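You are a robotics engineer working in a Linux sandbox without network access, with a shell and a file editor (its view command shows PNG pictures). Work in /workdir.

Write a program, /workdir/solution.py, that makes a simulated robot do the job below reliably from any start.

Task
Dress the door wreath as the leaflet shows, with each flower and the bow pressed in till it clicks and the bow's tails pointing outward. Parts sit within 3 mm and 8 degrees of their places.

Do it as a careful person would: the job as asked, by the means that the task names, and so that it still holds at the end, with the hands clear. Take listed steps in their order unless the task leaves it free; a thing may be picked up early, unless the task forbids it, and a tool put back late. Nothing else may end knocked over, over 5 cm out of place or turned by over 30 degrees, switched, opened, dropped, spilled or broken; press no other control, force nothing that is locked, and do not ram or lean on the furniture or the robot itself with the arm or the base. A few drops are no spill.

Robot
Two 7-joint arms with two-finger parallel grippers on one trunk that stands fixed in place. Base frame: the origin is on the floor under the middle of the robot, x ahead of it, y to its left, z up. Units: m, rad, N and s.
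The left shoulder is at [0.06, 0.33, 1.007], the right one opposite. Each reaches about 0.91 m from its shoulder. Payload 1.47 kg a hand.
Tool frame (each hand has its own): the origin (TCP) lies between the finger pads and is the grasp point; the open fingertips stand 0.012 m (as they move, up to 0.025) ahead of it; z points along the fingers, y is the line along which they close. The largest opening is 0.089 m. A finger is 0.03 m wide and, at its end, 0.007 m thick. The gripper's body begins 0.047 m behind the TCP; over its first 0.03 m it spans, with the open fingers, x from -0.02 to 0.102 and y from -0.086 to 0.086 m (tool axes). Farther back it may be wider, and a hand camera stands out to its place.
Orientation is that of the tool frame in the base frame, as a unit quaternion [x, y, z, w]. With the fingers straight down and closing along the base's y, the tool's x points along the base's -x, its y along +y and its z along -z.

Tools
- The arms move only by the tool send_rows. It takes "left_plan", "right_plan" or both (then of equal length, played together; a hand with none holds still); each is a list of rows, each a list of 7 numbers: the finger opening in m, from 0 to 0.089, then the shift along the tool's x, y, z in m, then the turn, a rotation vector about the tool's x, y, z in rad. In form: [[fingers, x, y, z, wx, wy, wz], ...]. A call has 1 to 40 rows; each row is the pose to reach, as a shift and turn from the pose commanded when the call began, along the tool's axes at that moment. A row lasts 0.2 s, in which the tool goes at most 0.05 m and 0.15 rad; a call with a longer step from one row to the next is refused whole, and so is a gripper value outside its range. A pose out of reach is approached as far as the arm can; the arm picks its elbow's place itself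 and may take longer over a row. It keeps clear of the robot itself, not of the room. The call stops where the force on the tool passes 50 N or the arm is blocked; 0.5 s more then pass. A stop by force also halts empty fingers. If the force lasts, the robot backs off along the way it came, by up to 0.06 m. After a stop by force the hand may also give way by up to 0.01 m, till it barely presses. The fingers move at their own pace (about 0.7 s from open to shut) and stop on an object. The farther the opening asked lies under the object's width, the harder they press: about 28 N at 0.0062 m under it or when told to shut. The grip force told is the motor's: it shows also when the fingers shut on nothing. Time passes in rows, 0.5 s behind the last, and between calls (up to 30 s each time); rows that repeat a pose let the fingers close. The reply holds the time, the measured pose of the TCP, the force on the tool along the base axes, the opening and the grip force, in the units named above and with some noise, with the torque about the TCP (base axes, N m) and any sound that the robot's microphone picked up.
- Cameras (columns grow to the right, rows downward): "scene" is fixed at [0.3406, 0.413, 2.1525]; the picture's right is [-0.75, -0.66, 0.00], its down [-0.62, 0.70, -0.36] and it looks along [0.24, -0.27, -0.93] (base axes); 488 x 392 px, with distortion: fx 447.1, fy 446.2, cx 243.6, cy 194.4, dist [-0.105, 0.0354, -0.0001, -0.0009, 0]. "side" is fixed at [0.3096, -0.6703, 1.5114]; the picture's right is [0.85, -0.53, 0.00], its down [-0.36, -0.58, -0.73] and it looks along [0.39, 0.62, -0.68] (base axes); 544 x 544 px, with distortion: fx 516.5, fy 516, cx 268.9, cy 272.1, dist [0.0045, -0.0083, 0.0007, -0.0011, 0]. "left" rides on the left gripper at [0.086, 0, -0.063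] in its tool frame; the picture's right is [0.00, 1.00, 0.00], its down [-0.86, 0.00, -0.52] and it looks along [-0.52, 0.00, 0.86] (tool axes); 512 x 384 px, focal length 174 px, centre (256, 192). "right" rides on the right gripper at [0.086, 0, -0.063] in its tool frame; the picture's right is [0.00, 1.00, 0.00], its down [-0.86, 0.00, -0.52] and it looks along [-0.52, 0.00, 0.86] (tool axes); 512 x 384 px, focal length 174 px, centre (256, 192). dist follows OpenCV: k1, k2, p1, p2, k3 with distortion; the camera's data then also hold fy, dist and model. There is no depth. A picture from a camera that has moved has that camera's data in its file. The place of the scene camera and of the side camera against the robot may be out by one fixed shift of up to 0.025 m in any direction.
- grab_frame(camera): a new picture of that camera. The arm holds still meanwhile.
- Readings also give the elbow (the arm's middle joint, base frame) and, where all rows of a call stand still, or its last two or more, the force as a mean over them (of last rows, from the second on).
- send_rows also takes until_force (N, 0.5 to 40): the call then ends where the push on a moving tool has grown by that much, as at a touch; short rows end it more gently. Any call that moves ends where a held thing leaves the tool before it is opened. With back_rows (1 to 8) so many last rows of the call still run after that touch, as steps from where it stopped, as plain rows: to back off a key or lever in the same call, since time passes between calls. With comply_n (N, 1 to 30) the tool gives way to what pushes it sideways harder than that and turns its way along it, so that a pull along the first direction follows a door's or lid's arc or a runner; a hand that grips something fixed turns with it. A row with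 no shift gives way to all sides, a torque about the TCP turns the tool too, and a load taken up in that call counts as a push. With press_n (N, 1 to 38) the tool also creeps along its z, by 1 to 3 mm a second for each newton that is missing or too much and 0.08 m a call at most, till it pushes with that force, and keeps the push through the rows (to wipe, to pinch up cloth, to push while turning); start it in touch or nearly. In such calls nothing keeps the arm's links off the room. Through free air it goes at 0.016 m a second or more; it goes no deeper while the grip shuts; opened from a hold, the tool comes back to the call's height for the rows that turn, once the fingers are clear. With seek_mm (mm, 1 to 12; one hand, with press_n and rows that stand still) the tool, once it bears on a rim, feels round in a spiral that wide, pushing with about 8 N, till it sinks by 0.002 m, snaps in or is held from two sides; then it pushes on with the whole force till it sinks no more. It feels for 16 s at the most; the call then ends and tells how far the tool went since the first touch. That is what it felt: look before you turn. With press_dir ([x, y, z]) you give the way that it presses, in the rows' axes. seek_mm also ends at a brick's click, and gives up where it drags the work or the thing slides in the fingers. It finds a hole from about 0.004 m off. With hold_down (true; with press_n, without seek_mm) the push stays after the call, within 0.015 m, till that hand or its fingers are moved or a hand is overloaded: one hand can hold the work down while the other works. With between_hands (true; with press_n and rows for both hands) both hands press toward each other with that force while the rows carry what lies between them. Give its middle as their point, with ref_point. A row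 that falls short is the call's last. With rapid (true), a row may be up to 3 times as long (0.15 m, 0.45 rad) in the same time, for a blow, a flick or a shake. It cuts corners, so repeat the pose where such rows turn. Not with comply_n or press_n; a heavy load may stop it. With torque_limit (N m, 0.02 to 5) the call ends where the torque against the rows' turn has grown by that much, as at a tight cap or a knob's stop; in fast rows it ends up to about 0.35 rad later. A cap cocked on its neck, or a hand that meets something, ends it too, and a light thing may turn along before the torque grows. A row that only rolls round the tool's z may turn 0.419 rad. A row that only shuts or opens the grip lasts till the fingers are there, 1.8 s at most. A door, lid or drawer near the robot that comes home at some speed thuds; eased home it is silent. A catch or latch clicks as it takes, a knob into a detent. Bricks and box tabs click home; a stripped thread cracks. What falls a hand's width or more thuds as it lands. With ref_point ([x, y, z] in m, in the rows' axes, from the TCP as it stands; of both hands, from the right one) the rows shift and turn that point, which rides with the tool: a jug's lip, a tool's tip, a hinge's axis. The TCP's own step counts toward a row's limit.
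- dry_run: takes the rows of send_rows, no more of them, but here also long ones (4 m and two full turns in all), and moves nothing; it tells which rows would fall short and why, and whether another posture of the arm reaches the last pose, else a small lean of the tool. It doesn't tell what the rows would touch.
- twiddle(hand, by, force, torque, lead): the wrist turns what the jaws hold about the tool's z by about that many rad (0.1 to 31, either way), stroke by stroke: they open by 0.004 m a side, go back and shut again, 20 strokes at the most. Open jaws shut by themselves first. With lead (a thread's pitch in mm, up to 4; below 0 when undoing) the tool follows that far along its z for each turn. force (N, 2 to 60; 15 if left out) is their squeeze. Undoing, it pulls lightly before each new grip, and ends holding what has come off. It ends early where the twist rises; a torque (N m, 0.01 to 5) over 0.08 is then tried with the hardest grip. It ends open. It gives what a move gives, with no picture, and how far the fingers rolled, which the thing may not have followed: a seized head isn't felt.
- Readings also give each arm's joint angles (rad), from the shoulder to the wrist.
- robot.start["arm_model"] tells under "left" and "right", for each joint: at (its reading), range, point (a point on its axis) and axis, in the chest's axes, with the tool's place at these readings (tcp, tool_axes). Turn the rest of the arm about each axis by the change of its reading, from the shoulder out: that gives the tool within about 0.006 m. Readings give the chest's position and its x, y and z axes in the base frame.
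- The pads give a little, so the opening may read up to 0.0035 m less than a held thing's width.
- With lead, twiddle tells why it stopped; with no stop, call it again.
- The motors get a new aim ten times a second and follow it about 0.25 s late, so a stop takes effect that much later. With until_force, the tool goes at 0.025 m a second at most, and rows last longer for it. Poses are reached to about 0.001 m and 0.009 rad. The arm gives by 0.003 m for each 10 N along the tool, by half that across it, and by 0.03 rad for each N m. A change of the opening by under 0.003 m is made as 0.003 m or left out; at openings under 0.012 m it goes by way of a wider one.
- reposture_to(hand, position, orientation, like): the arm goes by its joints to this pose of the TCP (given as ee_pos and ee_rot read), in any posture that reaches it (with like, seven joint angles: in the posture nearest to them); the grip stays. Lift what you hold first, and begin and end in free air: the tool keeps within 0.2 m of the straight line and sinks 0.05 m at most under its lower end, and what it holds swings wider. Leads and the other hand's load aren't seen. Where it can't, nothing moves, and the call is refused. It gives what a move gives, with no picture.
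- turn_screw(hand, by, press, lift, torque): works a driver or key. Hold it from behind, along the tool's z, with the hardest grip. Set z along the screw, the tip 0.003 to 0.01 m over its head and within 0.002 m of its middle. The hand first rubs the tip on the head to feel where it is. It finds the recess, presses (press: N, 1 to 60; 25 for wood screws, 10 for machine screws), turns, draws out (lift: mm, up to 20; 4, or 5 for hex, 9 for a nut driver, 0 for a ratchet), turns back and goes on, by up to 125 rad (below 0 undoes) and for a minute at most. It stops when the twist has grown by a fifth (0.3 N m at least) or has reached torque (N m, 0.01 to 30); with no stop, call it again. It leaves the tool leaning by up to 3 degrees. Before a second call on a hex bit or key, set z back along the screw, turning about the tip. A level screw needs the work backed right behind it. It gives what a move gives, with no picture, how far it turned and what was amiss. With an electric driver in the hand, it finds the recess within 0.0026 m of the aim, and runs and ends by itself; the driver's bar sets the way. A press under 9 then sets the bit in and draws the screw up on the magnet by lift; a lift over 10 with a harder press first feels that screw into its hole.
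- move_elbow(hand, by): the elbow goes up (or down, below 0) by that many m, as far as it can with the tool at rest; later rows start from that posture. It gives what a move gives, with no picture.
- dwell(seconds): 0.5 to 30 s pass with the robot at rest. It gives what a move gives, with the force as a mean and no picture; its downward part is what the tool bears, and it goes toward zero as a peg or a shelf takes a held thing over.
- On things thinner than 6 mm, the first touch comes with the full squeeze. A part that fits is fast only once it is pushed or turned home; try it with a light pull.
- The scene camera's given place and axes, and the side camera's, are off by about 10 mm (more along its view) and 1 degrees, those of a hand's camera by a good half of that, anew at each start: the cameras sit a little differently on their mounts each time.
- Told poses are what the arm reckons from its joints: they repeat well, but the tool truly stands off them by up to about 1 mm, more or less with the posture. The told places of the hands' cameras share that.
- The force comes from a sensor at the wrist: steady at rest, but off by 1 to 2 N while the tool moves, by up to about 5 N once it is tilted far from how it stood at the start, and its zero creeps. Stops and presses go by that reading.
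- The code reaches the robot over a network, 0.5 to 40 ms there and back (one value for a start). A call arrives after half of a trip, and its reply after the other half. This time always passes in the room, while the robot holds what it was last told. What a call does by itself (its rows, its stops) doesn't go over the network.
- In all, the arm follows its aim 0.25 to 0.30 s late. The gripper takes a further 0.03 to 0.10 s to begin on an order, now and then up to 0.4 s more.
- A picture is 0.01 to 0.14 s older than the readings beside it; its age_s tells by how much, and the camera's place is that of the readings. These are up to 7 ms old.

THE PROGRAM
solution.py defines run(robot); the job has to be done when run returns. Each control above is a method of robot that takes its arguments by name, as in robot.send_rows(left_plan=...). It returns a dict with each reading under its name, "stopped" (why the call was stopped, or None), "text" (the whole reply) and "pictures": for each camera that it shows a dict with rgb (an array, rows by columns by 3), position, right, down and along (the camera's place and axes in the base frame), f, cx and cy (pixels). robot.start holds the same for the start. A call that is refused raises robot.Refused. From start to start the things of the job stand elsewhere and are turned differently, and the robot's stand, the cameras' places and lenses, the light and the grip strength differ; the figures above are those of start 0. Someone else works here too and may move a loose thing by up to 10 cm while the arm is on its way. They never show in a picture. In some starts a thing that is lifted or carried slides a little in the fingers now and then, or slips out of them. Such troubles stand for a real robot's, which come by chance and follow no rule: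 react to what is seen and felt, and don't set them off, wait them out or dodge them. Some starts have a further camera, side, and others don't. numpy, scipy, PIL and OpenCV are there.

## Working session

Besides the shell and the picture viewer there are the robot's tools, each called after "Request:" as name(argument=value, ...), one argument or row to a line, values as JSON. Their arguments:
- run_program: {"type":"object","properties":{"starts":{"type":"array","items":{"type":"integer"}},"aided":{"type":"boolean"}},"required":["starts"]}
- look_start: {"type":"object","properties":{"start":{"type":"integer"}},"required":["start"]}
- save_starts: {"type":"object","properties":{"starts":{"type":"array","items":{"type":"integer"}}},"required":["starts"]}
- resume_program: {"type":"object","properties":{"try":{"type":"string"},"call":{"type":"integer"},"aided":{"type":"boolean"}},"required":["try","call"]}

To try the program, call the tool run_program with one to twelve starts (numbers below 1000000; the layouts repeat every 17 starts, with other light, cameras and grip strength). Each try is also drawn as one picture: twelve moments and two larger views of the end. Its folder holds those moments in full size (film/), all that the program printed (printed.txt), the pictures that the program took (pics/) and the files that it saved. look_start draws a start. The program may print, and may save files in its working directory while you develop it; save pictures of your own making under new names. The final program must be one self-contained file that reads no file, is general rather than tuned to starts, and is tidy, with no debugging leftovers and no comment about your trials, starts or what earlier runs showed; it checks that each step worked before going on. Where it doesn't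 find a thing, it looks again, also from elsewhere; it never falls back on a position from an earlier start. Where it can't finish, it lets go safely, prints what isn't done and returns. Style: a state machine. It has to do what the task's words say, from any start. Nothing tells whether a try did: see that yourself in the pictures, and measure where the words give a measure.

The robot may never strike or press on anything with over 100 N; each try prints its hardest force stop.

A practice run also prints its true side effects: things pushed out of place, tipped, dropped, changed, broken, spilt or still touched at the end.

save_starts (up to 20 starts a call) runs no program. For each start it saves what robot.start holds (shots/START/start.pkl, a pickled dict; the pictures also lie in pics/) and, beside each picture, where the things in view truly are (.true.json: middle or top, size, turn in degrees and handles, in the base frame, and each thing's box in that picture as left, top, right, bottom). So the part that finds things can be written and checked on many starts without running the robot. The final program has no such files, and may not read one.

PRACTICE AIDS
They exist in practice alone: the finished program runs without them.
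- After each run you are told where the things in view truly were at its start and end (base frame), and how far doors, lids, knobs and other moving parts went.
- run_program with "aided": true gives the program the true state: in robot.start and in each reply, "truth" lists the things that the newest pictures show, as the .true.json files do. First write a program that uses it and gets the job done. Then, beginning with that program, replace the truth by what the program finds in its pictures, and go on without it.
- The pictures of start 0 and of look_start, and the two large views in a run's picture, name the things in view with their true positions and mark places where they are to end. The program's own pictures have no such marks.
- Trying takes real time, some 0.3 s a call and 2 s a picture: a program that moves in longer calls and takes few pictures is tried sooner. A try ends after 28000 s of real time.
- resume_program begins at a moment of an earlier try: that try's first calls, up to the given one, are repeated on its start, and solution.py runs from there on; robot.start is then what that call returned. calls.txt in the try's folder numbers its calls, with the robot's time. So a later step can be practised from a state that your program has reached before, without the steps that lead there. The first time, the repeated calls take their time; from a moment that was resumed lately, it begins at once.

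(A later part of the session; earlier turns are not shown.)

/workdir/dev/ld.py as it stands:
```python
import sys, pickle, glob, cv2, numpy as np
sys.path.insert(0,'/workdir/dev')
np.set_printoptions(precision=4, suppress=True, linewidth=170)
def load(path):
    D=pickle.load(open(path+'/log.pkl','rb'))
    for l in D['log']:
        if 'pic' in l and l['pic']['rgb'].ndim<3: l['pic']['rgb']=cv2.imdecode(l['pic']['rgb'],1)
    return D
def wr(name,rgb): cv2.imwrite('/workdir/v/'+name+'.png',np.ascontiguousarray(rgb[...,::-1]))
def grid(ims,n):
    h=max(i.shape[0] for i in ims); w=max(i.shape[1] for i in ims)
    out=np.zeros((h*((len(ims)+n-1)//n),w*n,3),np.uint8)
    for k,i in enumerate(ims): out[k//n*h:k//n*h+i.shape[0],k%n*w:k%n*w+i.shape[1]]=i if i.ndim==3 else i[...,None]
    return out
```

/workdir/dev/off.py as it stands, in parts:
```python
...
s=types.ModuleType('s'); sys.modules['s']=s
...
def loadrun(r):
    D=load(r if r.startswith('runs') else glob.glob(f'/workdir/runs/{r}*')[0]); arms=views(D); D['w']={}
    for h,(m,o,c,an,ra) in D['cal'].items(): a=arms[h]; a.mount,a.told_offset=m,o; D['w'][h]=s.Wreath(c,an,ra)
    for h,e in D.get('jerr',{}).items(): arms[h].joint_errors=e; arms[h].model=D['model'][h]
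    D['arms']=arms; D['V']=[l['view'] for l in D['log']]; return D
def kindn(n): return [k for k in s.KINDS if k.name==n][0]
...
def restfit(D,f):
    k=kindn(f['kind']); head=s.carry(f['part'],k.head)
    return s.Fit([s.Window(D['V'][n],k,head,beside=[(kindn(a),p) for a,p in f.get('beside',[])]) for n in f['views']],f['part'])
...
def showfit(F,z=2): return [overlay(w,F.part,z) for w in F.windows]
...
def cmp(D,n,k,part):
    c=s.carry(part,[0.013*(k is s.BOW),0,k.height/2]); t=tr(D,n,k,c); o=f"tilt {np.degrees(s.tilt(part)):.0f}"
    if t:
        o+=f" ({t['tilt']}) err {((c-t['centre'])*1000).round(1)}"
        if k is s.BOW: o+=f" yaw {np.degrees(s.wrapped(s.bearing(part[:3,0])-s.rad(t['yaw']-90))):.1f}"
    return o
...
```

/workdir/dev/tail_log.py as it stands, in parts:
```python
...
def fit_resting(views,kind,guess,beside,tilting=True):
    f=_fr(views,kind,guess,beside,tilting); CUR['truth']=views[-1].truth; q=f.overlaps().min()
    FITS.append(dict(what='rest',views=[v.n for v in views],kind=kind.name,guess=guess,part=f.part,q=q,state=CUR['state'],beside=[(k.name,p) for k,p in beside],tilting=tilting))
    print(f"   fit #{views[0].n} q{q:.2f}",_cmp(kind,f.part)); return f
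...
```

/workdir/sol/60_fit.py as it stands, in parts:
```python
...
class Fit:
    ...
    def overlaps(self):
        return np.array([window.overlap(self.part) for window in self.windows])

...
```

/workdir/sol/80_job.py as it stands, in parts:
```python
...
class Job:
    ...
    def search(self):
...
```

Request:
run_program(
  starts=[40,41,42,43,44,45],
  aided=true,
)

```text
start 40: the program ran to its end; ended at 2331 s after 1791 calls; force stops 0; side effects: dw bow on the floor; picture: runs/027_start40/film.png
truly, at the start (base frame, m): leaf collar middle [0.726, 0.413, 0.745], turned -98.0 degrees; leaf collar middle [0.778, 0.273, 0.745], turned -140.0 degrees; leaf collar middle [0.82, -0.17, 0.745], turned 58.0 degrees; leaf collar middle [0.884, -0.383, 0.745], turned -7.0 degrees; blue ribbon bow middle [0.755, -0.476, 0.759], turned -23.0 degrees; purple paper rose middle [0.558, -0.403, 0.752], turned -61.0 degrees; red paper gerbera middle [0.56, 0.422, 0.762], turned -90.0 degrees; white paper daisy middle [0.633, 0.52, 0.758], turned -44.0 degrees; pink paper rose middle [0.764, -0.276, 0.752], turned -32.0 degrees; yellow paper gerbera middle [0.522, -0.289, 0.761], turned 144.0 degrees; white paper daisy middle [0.56, 0.278, 0.762], turned -90.0 degrees; white paper daisy middle [0.627, -0.429, 0.758], turned 5.0 degrees; yellow paper gerbera middle [0.636, 0.422, 0.762], turned -90.0 degrees; pink paper rose middle [0.522, 0.508, 0.752], turned 153.0 degrees; white paper daisy middle [0.507, -0.173, 0.758], turned -66.0 degrees; red paper gerbera middle [0.635, -0.241, 0.762], turned -89.0 degrees
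truly, at the end (base frame, m): leaf collar middle [0.613, 0.151, 0.766], turned -118.0 degrees; leaf collar middle [0.771, 0.13, 0.766], turned -153.0 degrees; leaf collar middle [0.611, -0.046, 0.766], turned 72.0 degrees; leaf collar middle [0.769, -0.029, 0.766], turned 18.0 degrees; blue ribbon bow middle [0.361, 0.038, 0.019], turned -173.0 degrees; purple paper rose middle [0.573, -0.003, 0.77], turned 80.0 degrees; red paper gerbera middle [0.613, 0.151, 0.77], turned 150.0 degrees; white paper daisy middle [0.667, 0.171, 0.766], turned -32.0 degrees; pink paper rose middle [0.721, -0.061, 0.77], turned -101.0 degrees; yellow paper gerbera middle [0.769, -0.029, 0.77], turned -76.0 degrees; white paper daisy middle [0.797, 0.079, 0.766], turned -57.0 degrees; white paper daisy middle [0.664, -0.068, 0.766], turned -30.0 degrees; yellow paper gerbera middle [0.771, 0.13, 0.77], turned -5.0 degrees; pink paper rose middle [0.724, 0.163, 0.77], turned 133.0 degrees; white paper daisy middle [0.796, 0.021, 0.766], turned -36.0 degrees; red paper gerbera middle [0.611, -0.047, 0.77], turned 126.0 degrees
1 0.1] 
   grip True w0.0433 asked 0.0397 gap 0.0425 f 8.5
  [2045] measure l
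   held #293 q[0.92, 0.91, 0.9] foot moved [-0.3  0.4 -0.5] turned [ 0. -0.  0.] at [0.639 0.066 0.871] tilt 20 | err [0.2 0.4 0.5] true tilt 20
  [2064] insert l
   socket [0.667  0.171  0.7668] moved [ 0.  -0.1  0. ] [0.6805 0.0517 0.7668] -0.008
   like 0.87
   feel 3.0 False [-9  0  0] left [-0.2 -0.  -0.3] dF [-0.2  0.   0.1] 
   feel 3.1 False [-9  0  0] left [ 0.  -0.   0.1] dF [0.2 0.2 0.2] 
  [2082] check l
   fit #298 q0.95 at [0.667 0.171 0.768] tilt 0 | err [-0.1 -0.1  0.9] true tilt 0
  [2087] press l
    [2095] heard: snap
   feel 8 True [-15   0   0] left [ 0.2 -0.5 19.2] dF [0.5 0.1 0.2] 
[2096] == bow 6
  [2096] inspect l
   fit #300 q0.90 at [ 0.755 -0.476  0.759] tilt 0 | err [ 0.4 -0.   0.1] true tilt 0 yawerr -0.1
  [2108] pick r
   feel 2.0 False [-23   5   0] left [-0.5  0.1  0.3] dF [ 0.3 -0.1  0. ] 
   grip True w0.015 asked 0.0145 gap 0.0166 f 9.6
  [2123] measure r
   held #304 q[0.78, 0.84, 0.86] foot moved [ 0.3  1.3 -0.1] turned [-3.  0. -0.] at [ 0.632 -0.05   0.878] tilt 22 | err [-0.5 -0.7  0.6] true tilt 22 yawerr 3.1
  [2140] insert r
    [2144] heard: thud, thud
bow, insert: DROP at [0.56 0.13 0.86]
  [2146] recover r
  [2147] inspect r
   fit #307 q0.00 at [0.551 0.138 0.74 ] tilt 91
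bow, inspect: the close pictures do not show it
  [2160] recover l
[2163] == bow 6
GIVEN UP bow 6
  [2323] review r
  [2327] finish r
The wreath is dressed.
.                                                                                                                                                                                                                                                                                                                                                                                                                                                                                                                                                                                                                                                                                                                                                                                                                                                                                                                                                                                                                                        
real 3067 pictures 361

start 41: the program ran to its end; ended at 2175 s after 1616 calls; force stops 0; side effects: none; picture: runs/027_start41/film.png
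truly, at the start (base frame, m): leaf collar middle [0.737, 0.412, 0.745], turned 151.0 degrees; leaf collar middle [0.792, 0.275, 0.745], turned 29.0 degrees; leaf collar middle [0.745, -0.165, 0.745], turned -26.0 degrees; leaf collar middle [0.754, -0.275, 0.745], turned 2.0 degrees; blue ribbon bow middle [0.937, -0.237, 0.759], turned 89.0 degrees; purple paper rose middle [0.568, -0.245, 0.766], turned -88.0 degrees; red paper gerbera middle [0.554, 0.518, 0.758], turned 24.0 degrees; white paper daisy middle [0.636, 0.35, 0.762], turned -90.0 degrees; pink paper rose middle [0.617, -0.392, 0.752], turned -170.0 degrees; yellow paper gerbera middle [0.57, -0.317, 0.762], turned -88.0 degrees; white paper daisy middle [0.56, 0.278, 0.762], turned -90.0 degrees; white paper daisy middle [0.641, -0.171, 0.762], turned -88.0 degrees; yellow paper gerbera middle [0.637, 0.469, 0.758], turned 106.0 degrees; pink paper rose middle [0.487, 0.357, 0.75], turned -173.0 degrees; white paper daisy middle [0.517, -0.182, 0.753], turned 106.0 degrees; red paper gerbera middle [0.705, -0.464, 0.758], turned -170.0 degrees
truly, at the end (base frame, m): leaf collar middle [0.613, 0.149, 0.766], turned 149.0 degrees; leaf collar middle [0.771, 0.128, 0.766], turned 23.0 degrees; leaf collar middle [0.612, -0.048, 0.766], turned -5.0 degrees; leaf collar middle [0.77, -0.031, 0.766], turned 20.0 degrees; blue ribbon bow middle [0.549, 0.05, 0.767], turned -91.0 degrees; purple paper rose middle [0.574, -0.006, 0.77], turned -25.0 degrees; red paper gerbera middle [0.613, 0.149, 0.77], turned -113.0 degrees; white paper daisy middle [0.797, 0.077, 0.766], turned -42.0 degrees; pink paper rose middle [0.722, -0.063, 0.77], turned -149.0 degrees; yellow paper gerbera middle [0.77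, -0.031, 0.77], turned -53.0 degrees; white paper daisy middle [0.667, 0.169, 0.766], turned -51.0 degrees; white paper daisy middle [0.797, 0.02, 0.766], turned -83.0 degrees; yellow paper gerbera middle [0.771, 0.128, 0.77], turned 20.0 degrees; pink paper rose middle [0.724, 0.161, 0.77], turned -46.0 degrees; white paper daisy middle [0.665, -0.07, 0.766], turned -100.0 degrees; red paper gerbera middle [0.612, -0.049, 0.77], turned -133.0 degrees
 0.2] 
   grip True w0.0595 asked 0.0559 gap 0.0592 f 7.1
  [2032] measure r
bow, measure: DROP at [ 0.64 -0.06  0.9 ]
  [2046] recover r
  [2051] inspect r
   fit #295 q0.72 at [ 0.673 -0.037  0.772] tilt 62 | err [ 0.1 -0.6  0.6] true tilt 63 yawerr 2.5
  [2059] pick r
   feel 2.0 False [ 85 -10   0] left [0.2 0.2 0.1] dF [ 0.2  0.  -0.1] 
   grip True w0.015 asked 0.0145 gap 0.0168 f 5.4
  [2074] measure r
   held #299 q[0.85, 0.83, 0.86] foot moved [4.8 0.  4.6] turned [-1. 11. -1.] at [ 0.632 -0.051  0.876] tilt 21 | err [ 0.1 -0.6  1.2] true tilt 21 yawerr 1.4
  [2095] insert r
   socket [0.5606 0.0492 0.767 ] moved [ 0.7 -0.6  0. ] [0.6805 0.048  0.767 ] -0.01
   like 0.47
   feel 3.0 False [38 41  3] left [-0.5  0.1  0.1] dF [ 0.8 -0.4 -0.3] 
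   feel 3.1 False [38 41  3] left [-0.2  0.3 -0.5] dF [-2.3  0.5  1.2] 
  [2114] check r
   fit #304 q0.90 at [0.569 0.04  0.77 ] tilt 0 | err [ 0.6 -0.5  1.8] true tilt 0 yawerr -0.0
  [2120] align r
   feel 2.0 False [38  0  0] left [-0.2  0.6 -0.5] dF [ 0.1 -0.2 -0.2] 
   grip True w0.015 asked 0.0145 gap 0.0173 f 6.0
  [2140] check r
   fit #307 q0.91 at [0.549 0.05  0.769] tilt 0 | err [-0.1 -0.2  1.4] true tilt 0 yawerr 0.4
  [2149] press r
    [2159] heard: snap
   feel 17 True [-1  0  0] left [ 0.2  0.3 19.1] dF [ 0.1 -0.2 -0.3] 
  [2160] check r
   fit #309 q0.91 at [0.549 0.05  0.768] tilt 0 | err [-0.3 -0.   0.8] true tilt 0 yawerr 0.5
  [2167] review r
  [2171] finish r
The wreath is dressed.
.                                                                                                                                                                                                                                                                                                                                                                                                                                                                                                                                                                                                                                                                                                                                                                                                                                                                                                                                                                                                                                        
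real 2837 pictures 312

start 42: the program ran to its end; ended at 2835 s after 2267 calls; force stops 0; side effects: dw rose on the floor; picture: runs/027_start42/film.png
truly, at the start (base frame, m): leaf collar middle [0.873, 0.304, 0.745], turned 131.0 degrees; leaf collar middle [0.733, 0.185, 0.745], turned -168.0 degrees; leaf collar middle [0.729, -0.289, 0.745], turned -11.0 degrees; leaf collar middle [0.86, -0.461, 0.745], turned 134.0 degrees; blue ribbon bow middle [0.747, -0.548, 0.759], turned 85.0 degrees; purple paper rose middle [0.636, -0.223, 0.752], turned 63.0 degrees; red paper gerbera middle [0.497, 0.319, 0.758], turned 148.0 degrees; white paper daisy middle [0.731, 0.395, 0.758], turned -74.0 degrees; pink paper rose middle [0.847, -0.288, 0.752], turned -163.0 degrees; yellow paper gerbera middle [0.509, -0.44, 0.754], turned 57.0 degrees; white paper daisy middle [0.702, 0.297, 0.758], turned 87.0 degrees; white paper daisy middle [0.715, -0.376, 0.758], turned -17.0 degrees; yellow paper gerbera middle [0.601, 0.408, 0.758], turned 79.0 degrees; pink paper rose middle [0.555, 0.23, 0.766], turned -87.0 degrees; white paper daisy middle [0.56, -0.278, 0.762], turned -90.0 degrees; red paper gerbera middle [0.631, -0.527, 0.758], turned -113.0 degrees
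truly, at the end (base frame, m): leaf collar middle [0.771, 0.031, 0.766], turned 116.0 degrees; leaf collar middle [0.612, 0.05, 0.766], turned -179.0 degrees; leaf collar middle [0.769, -0.128, 0.766], turned -12.0 degrees; leaf collar middle [0.611, -0.147, 0.766], turned 170.0 degrees; blue ribbon bow middle [0.548, -0.049, 0.767], turned -89.0 degrees; purple paper rose middle [0.574, 0.007, 0.77], turned 17.0 degrees; red paper gerbera middle [0.612, 0.05, 0.77], turned -145.0 degrees; white paper daisy middle [0.797, -0.021, 0.766], turned -130.0 degrees; pink paper rose middle [0.621, -0.145, 0.799], turned 177.0 degrees; yellow paper gerbera middle [0.77, -0.129, 0.77], turned 54.0 degrees; white paper daisy middle [0.666, 0.07, 0.766], turned -52.0 degrees; white paper daisy middle [0.665, -0.168, 0.766], turned -49.0 degrees; yellow paper gerbera middle [0.77, 0.03, 0.77], turned 43.0 degrees; pink paper rose middle [0.723, 0.063, 0.77], turned -96.0 degrees; white paper daisy middle [0.796, -0.078, 0.766], turned -20.0 degrees; red paper gerbera middle [0.611, -0.147, 0.77], turned -81.0 degrees
.4] dF [ 0.  -1.   0.5] 
   feel 3.0 False [37 42  0] left [0.2 0.2 1.5] dF [ 0.2 -0.9  1.3] 
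   feel 3.1 False [37 42  0] left [ 0.1 -0.2 -1.5] dF [-1.5 -0.1 -1.2] 
  [2725] check r
   fit #462 q0.90 at [0.666 0.07  0.769] tilt 0 | err [ 0.1 -0.6  1.6] true tilt 0
  [2730] press r
    [2738] heard: snap
   feel 8 True [33  5  0] left [-0.4 -0.  18. ] dF [0.1 0.3 0.8] 
[2739] == bow 6
  [2739] inspect r
   fit #464 q0.92 at [ 0.747 -0.548  0.761] tilt 0 | err [ 0.  -0.3  2. ] true tilt 0 yawerr -0.4
  [2750] pick r
   feel 2.0 False [-95   5   0] left [-0.  -0.  -0.2] dF [-0.2  0.   0.2] 
   grip True w0.015 asked 0.0145 gap 0.0168 f 6.1
  [2765] measure r
   held #468 q[0.77, 0.81, 0.79] foot moved [-0.7 -0.7  2. ] turned [ 4. -1.  0.] at [ 0.645 -0.062  0.876] tilt 23 | err [0.2 0.4 0.8] true tilt 22 yawerr -1.9
  [2783] insert r
   socket [ 0.56   -0.0482  0.7682] moved [0.  0.3 0. ] [ 0.6803 -0.0489  0.7682] -0.006
   like 0.36
   feel 3.0 False [90  6 -4] left [0.3 0.1 1. ] dF [ 0.2 -1.1  0.7] 
   feel 3.1 False [90  6 -4] left [ 0.4 -0.5 -0.3] dF [1.1 0.4 0.3] 
  [2803] check r
   fit #473 q0.90 at [ 0.548 -0.049  0.771] tilt 0 | err [ 0.2 -0.6  2.8] true tilt 0 yawerr 0.2
  [2810] press r
    [2820] heard: snap
   feel 17 True [0 0 0] left [ 0.6 -0.1 18. ] dF [-0.3 -0.4  1. ] 
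  [2821] check r
   fit #475 q0.89 at [ 0.548 -0.049  0.769] tilt 0 | err [0.4 0.1 2.5] true tilt 0 yawerr 0.2
  [2828] review r
  [2831] finish r
The wreath is dressed.
.                                                                                                                                                                                                                                                                                                                                                                                                                                                                                                                                                                                                                                                                                                                                                                                                                                                                                                                                                                                                                                        
real 3493 pictures 478

start 43: the program ran to its end; ended at 2263 s after 1720 calls; force stops 0; side effects: dw rose on the floor; picture: runs/027_start43/film.png
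truly, at the start (base frame, m): leaf collar middle [0.74, 0.375, 0.745], turned -171.0 degrees; leaf collar middle [0.811, 0.244, 0.745], turned -3.0 degrees; leaf collar middle [0.745, -0.215, 0.745], turned -26.0 degrees; leaf collar middle [0.864, -0.25, 0.745], turned 15.0 degrees; blue ribbon bow middle [0.633, -0.495, 0.759], turned 83.0 degrees; purple paper rose middle [0.542, -0.457, 0.752], turned 160.0 degrees; red paper gerbera middle [0.56, 0.372, 0.762], turned -90.0 degrees; white paper daisy middle [0.849, 0.407, 0.758], turned -70.0 degrees; pink paper rose middle [0.821, -0.525, 0.752], turned -47.0 degrees; yellow paper gerbera middle [0.56, -0.372, 0.762], turned -90.0 degrees; white paper daisy middle [0.567, 0.501, 0.758], turned -45.0 degrees; white paper daisy middle [0.636, -0.228, 0.762], turned -90.0 degrees; yellow paper gerbera middle [0.74, 0.462, 0.758], turned 96.0 degrees; pink paper rose middle [0.508, 0.215, 0.752], turned -93.0 degrees; white paper daisy middle [0.523, -0.201, 0.762], turned -117.0 degrees; red paper gerbera middle [0.636, -0.3, 0.762], turned -90.0 degrees
truly, at the end (base frame, m): leaf collar middle [0.77, 0.08, 0.766], turned 164.0 degrees; leaf collar middle [0.611, 0.099, 0.766], turned 5.0 degrees; leaf collar middle [0.613, -0.099, 0.766], turned -96.0 degrees; leaf collar middle [0.77, -0.078, 0.766], turned -93.0 degrees; blue ribbon bow middle [0.548, -0.001, 0.767], turned -89.0 degrees; purple paper rose middle [0.418, -0.028, 0.012], turned -141.0 degrees; red paper gerbera middle [0.611, 0.099, 0.77], turned -86.0 degrees; white paper daisy middle [0.665, 0.12, 0.766], turned -83.0 degrees; pink paper rose middle [0.724, -0.111, 0.77], turned -18.0 degrees; yellow paper gerbera middle [0.771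, -0.078, 0.77], turned -71.0 degrees; white paper daisy middle [0.796, 0.03, 0.766], turned -3.0 degrees; white paper daisy middle [0.797, -0.027, 0.766], turned -75.0 degrees; yellow paper gerbera middle [0.769, 0.081, 0.77], turned 173.0 degrees; pink paper rose middle [0.722, 0.113, 0.77], turned 66.0 degrees; white paper daisy middle [0.667, -0.119, 0.766], turned 4.0 degrees; red paper gerbera middle [0.613, -0.099, 0.77], turned -75.0 degrees
grip True w0.015 asked 0.0145 gap 0.0166 f 5.0
  [2134] measure r
bow, measure: DROP at [ 0.63 -0.22  0.9 ]
  [2138] recover r
  [2140] inspect r
   fit #335 q0.86 at [ 0.646 -0.33   0.773] tilt 34 | err [ 0.7 -0.7 -0.7] true tilt 34 yawerr -2.2
  [2150] pick r
   feel 2.0 False [ -5 -10  -5] left [-0.   0.  -0.4] dF [ 0.1  0.1 -0.1] 
   grip True w0.0595 asked 0.0559 gap 0.0599 f 8.5
  [2166] measure r
   held #339 q[0.89, 0.78, 0.83] foot moved [ 0.2  0.8 -1.2] turned [-1.  1. -0.] at [ 0.641 -0.054  0.874] tilt 21 | err [-0.5 -0.6  1.1] true tilt 22 yawerr 2.5
  [2183] insert r
   socket [ 0.5605 -0.0007  0.7666] moved [ 0.2 -0.5  0. ] [0.6805 0.0005 0.7666] 0.01
   like 0.41
   feel 3.0 False [37 23  0] left [ 0.   0.1 -0.4] dF [ 0.2 -0.3  0.1] 
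   feel 3.1 False [37 23  0] left [ 0.2 -0.1  0.4] dF [-0.3  0.1  0.4] 
  [2203] check r
   fit #344 q0.87 at [0.57  0.007 0.769] tilt 0 | err [ 0.2 -0.1  1.3] true tilt 0 yawerr -0.7
  [2209] align r
   feel 2.0 False [-53   0   0] left [-0.8 -0.4 -0.4] dF [ 0.1 -0.3  0.2] 
   grip True w0.015 asked 0.0145 gap 0.017 f 6.3
  [2231] check r
   fit #347 q0.88 at [ 0.548 -0.001  0.77 ] tilt 0 | err [ 0.4 -0.3  1.9] true tilt 0 yawerr -0.2
  [2238] press r
    [2248] heard: snap
   feel 17 True [1 0 0] left [ 0.3  1.  19.5] dF [0.1 0.4 0. ] 
  [2249] check r
   fit #349 q0.88 at [ 0.548 -0.001  0.768] tilt 0 | err [0.4 0.1 1.3] true tilt 0 yawerr -0.2
  [2256] review r
  [2260] finish r
The wreath is dressed.
.                                                                                                                                                                                                                                                                                                                                                                                                                                                                                                                                                                                                                                                                                                                                                                                                                                                                                                                                                                                                                                        
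real 2852 pictures 352

start 44: the program ran to its end; ended at 2378 s after 1732 calls; force stops 0; side effects: none; picture: runs/027_start44/film.png
truly, at the start (base frame, m): leaf collar middle [0.839, 0.379, 0.745], turned -6.0 degrees; leaf collar middle [0.786, 0.266, 0.745], turned -68.0 degrees; leaf collar middle [0.745, -0.165, 0.745], turned -26.0 degrees; leaf collar middle [0.745, -0.265, 0.745], turned 4.0 degrees; blue ribbon bow middle [0.723, -0.355, 0.763], turned -90.0 degrees; purple paper rose middle [0.909, -0.354, 0.752], turned 73.0 degrees; red paper gerbera middle [0.652, 0.531, 0.758], turned -84.0 degrees; white paper daisy middle [0.516, 0.487, 0.758], turned -101.0 degrees; pink paper rose middle [0.598, -0.417, 0.752], turned 175.0 degrees; yellow paper gerbera middle [0.516, -0.268, 0.762], turned -54.0 degrees; white paper daisy middle [0.509, 0.253, 0.758], turned -39.0 degrees; white paper daisy middle [0.725, -0.472, 0.758], turned 15.0 degrees; yellow paper gerbera middle [0.636, 0.422, 0.762], turned -90.0 degrees; pink paper rose middle [0.742, 0.495, 0.752], turned 16.0 degrees; white paper daisy middle [0.549, -0.172, 0.762], turned -88.0 degrees; red paper gerbera middle [0.628, -0.242, 0.762], turned -88.0 degrees
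truly, at the end (base frame, m): leaf collar middle [0.615, 0.152, 0.766], turned -6.0 degrees; leaf collar middle [0.772, 0.128, 0.766], turned -85.0 degrees; leaf collar middle [0.608, -0.046, 0.766], turned -38.0 degrees; leaf collar middle [0.767, -0.031, 0.766], turned 20.0 degrees; blue ribbon bow middle [0.548, 0.055, 0.767], turned -93.0 degrees; purple paper rose middle [0.572, -0.002, 0.77], turned 53.0 degrees; red paper gerbera middle [0.615, 0.152, 0.77], turned -100.0 degrees; white paper daisy middle [0.669, 0.17, 0.766], turned -106.0 degrees; pink paper rose middle [0.719, -0.063, 0.77], turned -159.0 degrees; yellow paper gerbera middle [0.767, -0.032, 0.77], turned -68.0 degrees; white paper daisy middle [0.797, 0.076, 0.766], turned 164.0 degrees; white paper daisy middle [0.662, -0.068, 0.766], turned -76.0 degrees; yellow paper gerbera middle [0.772, 0.127, 0.77], turned -107.0 degrees; pink paper rose middle [0.726, 0.162, 0.77], turned -157.0 degrees; white paper daisy middle [0.795, 0.018, 0.766], turned 149.0 degrees; red paper gerbera middle [0.609, -0.046, 0.77], turned -18.0 degrees
3] foot moved [-0.2 -0.8  2.3] turned [ 3. -0.  0.] at [ 0.646 -0.041  0.877] tilt 20 | err [-0.   0.9  0.6] true tilt 20 yawerr -0.8
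  [2261] insert r
   socket [0.5604 0.054  0.7684] moved [0.2 0.7 0. ] [0.6806 0.0506 0.7684] -0.029
   like 0.20
bow, insert: it has slid in the fingers on the way
  [2268] recover r
  [2270] measure r
bow, measure: DROP at [ 0.63 -0.06  0.91]
  [2278] recover r
  [2280] inspect r
   fit #320 q0.73 at [ 0.641 -0.039  0.801] tilt 52 | err [0.7 0.6 1.4] true tilt 52 yawerr -2.3
  [2290] pick r
   feel 2.0 False [-68 -10   0] left [-0.8  0.1 -0.5] dF [-0.2 -0.1  0.3] 
   grip True w0.015 asked 0.0145 gap 0.0168 f 10.1
  [2306] measure r
   held #324 q[0.83, 0.77, 0.71] foot moved [-0.1  2.2  0.6] turned [-1. -2. -1.] at [ 0.645 -0.044  0.877] tilt 24 | err [0.5 0.6 0.4] true tilt 23 yawerr 0.0
  [2322] insert r
   socket [0.5604 0.054  0.7684] moved [ 0. -0.  0.] [0.6807 0.0506 0.7684] -0.028
   like 0.56
   feel 3.0 False [87 44 -1] left [-0.3 -0.4  0.2] dF [ 1.2 -0.5  1.1] 
   feel 3.1 False [87 44 -1] left [0.4 0.  0.3] dF [ 0.6 -0.8 -0.7] 
  [2345] check r
   fit #329 q0.87 at [0.548 0.056 0.772] tilt 0 | err [0.3 0.6 3.7] true tilt 0 yawerr 0.4
  [2352] press r
    [2362] heard: snap
   feel 17 True [-2  0  0] left [ 0.2  0.8 17.9] dF [-0.2 -0.9  1. ] 
  [2363] check r
   fit #331 q0.87 at [0.549 0.055 0.77 ] tilt 0 | err [0.6 0.4 3.4] true tilt 0 yawerr 0.2
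  [2370] review r
  [2374] finish r
The wreath is dressed.
.                                                                                                                                                                                                                                                                                                                                                                                                                                                                                                                                                                                                                                                                                                                                                                                                                                                                                                                                                                                                                                        
real 3132 pictures 334

start 45: the program ran to its end; ended at 2427 s after 1817 calls; force stops 0; side effects: none; picture: runs/027_start45/film.png
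truly, at the start (base frame, m): leaf collar middle [0.736, 0.39, 0.745], turned 91.0 degrees; leaf collar middle [0.747, 0.276, 0.745], turned -85.0 degrees; leaf collar middle [0.825, -0.174, 0.745], turned -3.0 degrees; leaf collar middle [0.852, -0.359, 0.745], turned -43.0 degrees; blue ribbon bow middle [0.559, -0.421, 0.759], turned 24.0 degrees; purple paper rose middle [0.564, -0.236, 0.766], turned -87.0 degrees; red paper gerbera middle [0.505, 0.458, 0.758], turned 119.0 degrees; white paper daisy middle [0.636, 0.35, 0.762], turned -90.0 degrees; pink paper rose middle [0.848, -0.267, 0.752], turned 1.0 degrees; yellow paper gerbera middle [0.521, -0.307, 0.758], turned 36.0 degrees; white paper daisy middle [0.485, 0.32, 0.758], turned -31.0 degrees; white paper daisy middle [0.636, -0.16, 0.762], turned -87.0 degrees; yellow paper gerbera middle [0.625, 0.502, 0.758], turned -105.0 degrees; pink paper rose middle [0.759, 0.519, 0.752], turned 75.0 degrees; white paper daisy middle [0.511, -0.177, 0.758], turned 35.0 degrees; red paper gerbera middle [0.651, -0.43, 0.758], turned 72.0 degrees
truly, at the end (base frame, m): leaf collar middle [0.77, 0.13, 0.766], turned 84.0 degrees; leaf collar middle [0.612, 0.15, 0.766], turned 8.0 degrees; leaf collar middle [0.611, -0.048, 0.766], turned 25.0 degrees; leaf collar middle [0.769, -0.029, 0.766], turned -84.0 degrees; blue ribbon bow middle [0.548, 0.051, 0.767], turned -88.0 degrees; purple paper rose middle [0.574, -0.004, 0.77], turned 118.0 degrees; red paper gerbera middle [0.612, 0.15, 0.77], turned -85.0 degrees; white paper daisy middle [0.666, 0.17, 0.766], turned 119.0 degrees; pink paper rose middle [0.722, -0.061, 0.77], turned -92.0 degrees; yellow paper gerbera middle [0.77, -0.029, 0.77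], turned -140.0 degrees; white paper daisy middle [0.797, 0.079, 0.766], turned -67.0 degrees; white paper daisy middle [0.797, 0.022, 0.766], turned -82.0 degrees; yellow paper gerbera middle [0.77, 0.13, 0.77], turned -173.0 degrees; pink paper rose middle [0.723, 0.163, 0.77], turned -166.0 degrees; white paper daisy middle [0.665, -0.068, 0.766], turned -175.0 degrees; red paper gerbera middle [0.612, -0.047, 0.77], turned 166.0 degrees
yawerr 179.7
  [2280] pick l
   feel 2.0 False [-3 65  0] left [ 0.  -0.7 -0.1] dF [0.1 0.1 0.3] 
   grip True w0.006 asked 0.0024 gap 0.0068 f 23.2
  [2298] stage l
   feel 2.0 True [-170  -45    0] left [-0.4 -0.4  3.9] dF [-0.2 -0.1  0.6] 
  [2317] inspect l
   fit #327 q0.79 at [0.654 0.068 0.764] tilt 44 | err [-0.3  0.4  0.3] true tilt 47 yawerr -1.0
  [2329] pick l
   feel 2.0 False [-52 -15   5] left [ 1.1 -0.5  0.7] dF [-0.2  0.1  0. ] 
   grip True w0.015 asked 0.0145 gap 0.0167 f 9.3
  [2344] measure l
   held #331 q[0.9, 0.82, 0.88] foot moved [-0.6  0.1 -1.3] turned [ 2. -3.  1.] at [0.632 0.07  0.878] tilt 25 | err [-0.8  0.2  0.8] true tilt 24 yawerr -1.2
  [2364] insert l
   socket [0.5595 0.0508 0.7668] moved [-0.  -0.4  0. ] [0.6796 0.051  0.7668] 0.001
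   like 0.50
   feel 3.0 True [92 32  0] left [ 0.3 -0.1  1.9] dF [0.1 0.2 0.1] 
   like 0.99
   feel 3.0 False [92 32  0] left [-0.5  0.4  0.4] dF [ 0.1 -0.1 -0.2] 
   feel 3.1 True [92 32  0] left [-0.1  0.4  2. ] dF [-0.8  0.2 -0.5] 
   feel 3.1 False [92 32  0] left [ 0.5  0.2 -0.5] dF [0.2 0.4 1.3] 
  [2395] check l
   fit #337 q0.91 at [0.548 0.051 0.77 ] tilt 0 | err [-0.   0.4  1.5] true tilt 0 yawerr -0.2
  [2404] press l
    [2413] heard: snap
   feel 17 True [0 0 0] left [-0.  -0.1 19.4] dF [-0.3 -0.1  0.8] 
  [2414] check l
   fit #339 q0.90 at [0.548 0.051 0.768] tilt 0 | err [0.1 0.4 0.6] true tilt 0 yawerr -0.3
  [2420] review l
  [2424] finish l
The wreath is dressed.
.                                                                                                                                                                                                                                                                                                                                                                                                                                                                                                                                                                                                                                                                                                                                                                                                                                                                                                                                                                                                                                        
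real 3119 pictures 342
```

```bash
cd /workdir; python dev/drops.py 027
```

```text
# 027_start40
[471] yellow gerbera 11: {measure: it is not clear how it sits} D[ .66 -.05 .9 ] f.02(0.62,-0.06,14)t96? {inspect: the close pictures do not s} f.87(0.69,-0.02,63)t45 
[837] red gerbera 4: D[.53 .17 .86] f.90(0.52,0.20,57)t179 STAGE f.90(0.65,0.05,63)t45 
[1013] pink rose 2: D[.64 .07 .9 ] f.65(0.66,0.12,71)t177 STAGE f.84(0.66,0.06,66)t85 {insert: it has slid in the fingers o} 
[2096] bow 6: D[.56 .13 .86] f.00(0.55,0.14,40)t91? {inspect: the close pictures do not s} SEARCH {GIVEN UP bow 6} 
# 027_start41
[816] red gerbera 4: D[.53 .17 .86] f.90(0.52,0.16,57)t180 STAGE f.90(0.65,0.04,64)t45 
[1126] purple rose 5: D[.64 .06 .9 ] f.79(0.62,0.09,74)t123? STAGE f.85(0.66,0.06,67)t87? 
[1568] daisy 9: D[ .58 -.06 .86] f.83(0.52,-0.07,58)t179 STAGE f.84(0.65,0.04,62)t52 
# 027_start42
[662] yellow gerbera 11: D[ .64 -.07 .9 ] f.92(0.66,-0.01,68)t179 STAGE f.90(0.65,-0.05,64)t47 
[1204] pink rose 2: D[.65 .1 .86] f.85(0.67,0.11,58)t79 STAGE f.85(0.66,-0.04,61)t60 {insert: it has slid in the fingers o} 
[1422] purple rose 5: {insert: it has slid in the fingers o} D[ .49 -.02 .86] f.00(0.48,-0.03,28)t92? {inspect: the close pictures do not s} SEARCH f.89(0.64,-0.22,52)t58 
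[1618] pink rose 10: STAGE D[ .6 -.19 .87] f.00(0.62,-0.15,100)t54/64 {inspect: the close pictures do not s} SEARCH f.00(0.62,-0.15,99)t58 {inspect: the close pictures do not s} SEARCH f.00(0.62,-0.11,6)t164? {inspect: the close pictures do not s} SEARCH f.00(0.62,-0.09,43)t94? {inspect: the close pictures do not s} SEARCH f.00(0.62,-0.15,98)t59 {inspect: the close pictures do not s} SEARCH f.00(0.62,-0.12,5)t161? {i
[1950] purple rose 7: {GIVEN UP purple rose 7} 
[2112] daisy 12: D[ .74 -.1  .86] f.86(0.70,-0.03,68)t179 STAGE f.77(0.66,-0.06,71)t94 STAGE f.83(0.66,-0.06,63)t51 
[2440] daisy 0: D[.64 .05 .9 ] f.02(0.64,0.04,69)t111? {inspect: the close pictures do not s} SEARCH f.89(0.73,0.39,58)t0 
[2560] daisy 3: STAGE D[ .66 -.04 .88] f.84(0.64,-0.05,63)t51 
# 027_start43
[933] pink rose 2: D[.64 .04 .91] f.64(0.70,0.05,70)t176 STAGE f.85(0.67,0.01,66)t87 
[1335] purple rose 7: D[ .46 -.03 .85] f.00(0.48,-0.02,34)t90? {inspect: the close pictures do not s} SEARCH {GIVEN UP purple rose 7} 
[1641] daisy 9: D[ .59 -.12 .88] f.00(0.60,-0.11,73)t121? {inspect: the close pictures do not s} SEARCH f.76(0.68,0.04,62)t50 
[1816] daisy 0: D[.64 .05 .9 ] f.85(0.69,0.08,73)t153 STAGE f.80(0.67,0.01,70)t92 STAGE f.84(0.66,0.01,62)t49 
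# 027_start44
[148] collar 1: {pick: it is no longer where it was s} D[.81 .23 .88] f.84(0.86,0.25,44)t0 
[435] collar 8: D[ .55 -.09 .91] f.81(0.56,-0.09,47)t0 {insert: the right arm fell short} 
[1068] pink rose 2: D[.73 .09 .87] f.61(0.75,0.07,69)t175 STAGE f.85(0.66,0.06,66)t80 
[1588] daisy 12: D[ .64 -.05 .9 ] f.00(0.63,-0.06,62)t107? {inspect: the close pictures do not s} f.90(0.72,0.00,66)t179 STAGE f.80(0.66,0.06,61)t51 
[1768] daisy 9: D[ .64 -.05 .9 ] f.31(0.68,-0.07,72)t96/117 {inspect: the close pictures do not s} SEARCH f.00(0.74,-0.12,30)t42? {inspect: the close pictures do not s} SEARCH f.82(0.68,-0.07,81)t121 STAGE f.77(0.66,0.04,70)t92 STAGE f.83(0.66,0.06,62)t50 
[2211] bow 6: {insert: it has slid in the fingers o} D[ .63 -.06 .91] f.73(0.64,-0.04,101)t52 
# 027_start45
[520] yellow gerbera 11: D[ .77 -.03 .84] f.88(0.85,-0.01,58)t179 STAGE f.88(0.65,0.05,63)t46 
[700] red gerbera 8: {pick: it is no longer where it was s} STAGE D[.66 .05 .88] f.87(0.62,0.06,63)t43 
[986] red gerbera 4: D[.53 .18 .86] f.89(0.50,0.16,57)t180 STAGE f.91(0.65,0.05,63)t45 
[1270] purple rose 5: D[.5 .07 .87] f.67(0.48,0.03,60)t178? STAGE f.87(0.66,0.06,66)t87? 
[1783] daisy 9: {inspect: the close pictures do not s} SEARCH D[ .66 -.02 .89] f.83(0.62,0.01,71)t163 STAGE f.83(0.65,0.04,62)t53 
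[2080] daisy 3: D[.59 .17 .88] f.00(0.59,0.15,64)t102? {inspect: the close pictures do not s} f.82(0.64,0.10,61)t49 
[2220] bow 6: D[ .62 -.01 .9 ] f.80(0.70,0.03,68)t179 STAGE f.79(0.65,0.07,64)t44 
```

```bash
cd /workdir && cat > dev/stats.py <<'E'
import sys,re,glob,collections,numpy as np
for p in sys.argv[1:]:
    H=collections.defaultdict(list); T=collections.defaultdict(list); S=collections.defaultdict(list); TR=collections.Counter()
    for f in sorted(glob.glob(f'/workdir/runs/{p}*/printed.txt')):
        kind=None; taps=None
        for l in open(f):
            x=l.strip()
            if '==' in x: kind=x.split('== ')[1].split()[-2]; sock=int(x.split()[-1])
            elif x.startswith('held'):
                q=eval(re.search(r'q(\[.*?\])',x)[1]); m=re.search(r'err \[(.*?)\] true tilt (\d+)',x); tl=int(re.search(r'\] tilt (\d+)',x)[1])
                H[kind].append(q+([float(v) for v in m[1].split()]+[tl-int(m[2])] if m else [np.nan]*4))
            elif x.startswith('socket'): taps=0; S['near' if 4<=sock<=8 else 'far'].append([float(v) for v in re.search(r'moved \[(.*?)\]',x)[1].split()][:2])
            elif x.startswith('feel 3.0 True') and taps is not None: taps+=1
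            elif re.match(r'\[\d+\] (check|recover)',x) and taps is not None: T[kind].append(taps); taps=None
            elif x and not l.startswith((' ','[','.','real','The')) and 'DROP' not in x: TR[re.sub(r'(left|right) ','',x.split(', ',1)[-1])[:60]]+=1
    print('#',p)
    for k,v in H.items():
        v=np.array(v); t=np.array(T[k]); print(f"{k:8}",len(v),'q',v[:,:3].mean(0).round(2),'min',v[:,:3].min(0),'sd',np.nanstd(v[:,3:],0).round(1),'taps',np.bincount(t).tolist())
    print({k:np.std(v,0).round(2).tolist() for k,v in S.items()}); print(dict(TR))
E
python dev/stats.py 025 026 027
cat > dev/v39.py <<'E'
from off import *
ims=[]
for r,lo,hi in (('027_start42',1618,1760),('027_start44',1768,1900)):
    D=loadrun(r)
    for f in D['fits']:
        if f['what']=='rest' and lo<D['log'][f['views'][0]]['time']<hi and f['part'][2,3]>0.755 and f['q']<0.4:
            ims+=showfit(restfit(D,f)); k=kindn(f['kind']); V=[D['V'][n] for n in f['views']]
            F=s.fit_resting(V,k,f['guess'],[(kindn(a),p) for a,p in f['beside'] if a==k.name or a=='collar']); print(r,f['views'],F.overlaps().round(2),cmp(D,f['views'][-1],k,F.part)); ims+=showfit(F)
wr('a',grid(ims,6))
E
python dev/v39.py
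```

```text
# 025
collar   33 q [0.8  0.73 0.74] min [0.65 0.53 0.61] sd [0.5 0.6 0.5 0.8] taps [30, 0, 0, 1, 2]
gerbera  32 q [0.9  0.79 0.79] min [0.85 0.66 0.67] sd [0.5 0.8 0.5 0.8] taps [23, 5, 1, 1, 2]
rose     33 q [0.87 0.76 0.81] min [0.76 0.62 0.64] sd [0.7 0.8 0.7 1.1] taps [29, 4]
daisy    31 q [0.91 0.84 0.84] min [0.82 0.74 0.78] sd [0.5 0.6 0.5 0.9] taps [25, 1, 1, 1, 2, 1]
bow      9 q [0.84 0.8  0.76] min [0.73 0.7  0.7 ] sd [0.3 0.8 0.5 1.2] taps [8, 1]
{'far': [0.62, 0.57], 'near': [0.35, 0.5]}
{'insert: it has slid in the fingers on the way': 5, 'pick: it is no longer where it was seen': 4, 'pick: the fingers met something on the way down': 5, 'inspect: the close pictures do not show it': 8, 'pick: there is no way to take it': 37, 'Not done: socket 3 lacks its daisy; socket 6 lacks its bow': 1, 'pick: stopped in row 5 (hand): the held thing the tool; the ': 1, 'measure: stopped in row 14 (hand): the held thing the tool; ': 1, 'measure: stopped in row 4 (hand): the held thing the tool; t': 1, 'Not done: socket 6 lacks its bow': 1}
# 026
collar   26 q [0.8  0.72 0.73] min [0.76 0.6  0.57] sd [0.5 0.5 0.6 0.7] taps [21, 1, 0, 0, 0, 1]
gerbera  32 q [0.9  0.74 0.74] min [0.81 0.57 0.6 ] sd [0.6 0.6 0.6 0.9] taps [24, 0, 2, 1, 1]
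rose     30 q [0.83 0.75 0.79] min [0.73 0.45 0.7 ] sd [0.9 0.7 0.5 1.7] taps [24, 2, 0, 1]
daisy    19 q [0.92 0.81 0.82] min [0.73 0.54 0.67] sd [0.5 0.5 0.5 0.7] taps [12, 2, 1, 0, 1, 0, 1]
bow      11 q [0.82 0.81 0.79] min [0.62 0.69 0.71] sd [0.7 0.7 0.7 1.5] taps [6, 1, 1]
{'far': [0.65, 0.83], 'near': [0.53, 0.87]}
{'insert: it has slid in the fingers on the way': 6, 'inspect: the close pictures do not show it': 88, 'GIVEN UP daisy 3': 6, 'measure: it is not clear how it sits in the fingers': 1, 'GIVEN UP purple rose 7': 2, 'insert: it has slid in the fingers at the socket': 1, 'pick: there is no room to take it': 24, 'stage: stopped in row 3 (hand): the held thing the tool; the': 1, 'GIVEN UP daisy 0': 1, 'stage: the arm fell short': 7, 'pick: the fingers met something on the way down': 4, 'pick: it is no longer where it was seen': 2, 'GIVEN UP bow 6': 1, 'pick: the fingers did not get hold of it': 14, 'GIVEN UP collar 8': 1, 'insert: the arm fell short': 1}
# 027
collar   31 q [0.81 0.74 0.74] min [0.75 0.64 0.58] sd [0.5 0.6 0.4 0.5] taps [21, 1, 2, 0, 2, 1]
gerbera  31 q [0.89 0.75 0.81] min [0.77 0.   0.66] sd [0.5 0.8 0.7 0.7] taps [21, 2, 2, 0, 0, 1]
rose     34 q [0.86 0.77 0.79] min [0.75 0.59 0.61] sd [0.5 1.  0.7 1.6] taps [24, 1, 0, 0, 0, 0, 1]
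daisy    31 q [0.93 0.87 0.87] min [0.81 0.68 0.73] sd [0.4 0.6 0.5 0.8] taps [24, 2]
bow      8 q [0.81 0.79 0.8 ] min [0.73 0.69 0.63] sd [0.5 0.7 0.4 0.7] taps [5, 1]
{'far': [0.57, 0.6], 'near': [0.55, 0.55]}
{'measure: it is not clear how it sits in the fingers': 1, 'inspect: the close pictures do not show it': 19, 'insert: it has slid in the fingers on the way': 4, 'GIVEN UP bow 6': 1, 'GIVEN UP pink rose 10': 1, 'GIVEN UP purple rose 7': 2, 'pick: it is no longer where it was seen': 2, 'insert: the arm fell short': 1}
027_start42 [256, 257, 258] [0.85 0.86 0.87] tilt 68 (64) err [-0.5 -0.7  0.3]
027_start42 [265, 266, 267] [0.87 0.85 0.87] tilt 66 (64) err [-1.  -1.  -0.5]
027_start44 [254, 255, 256] [0.31 0.34 0.36] tilt 96 (117) err [ 1.   1.8 -7.1]
```

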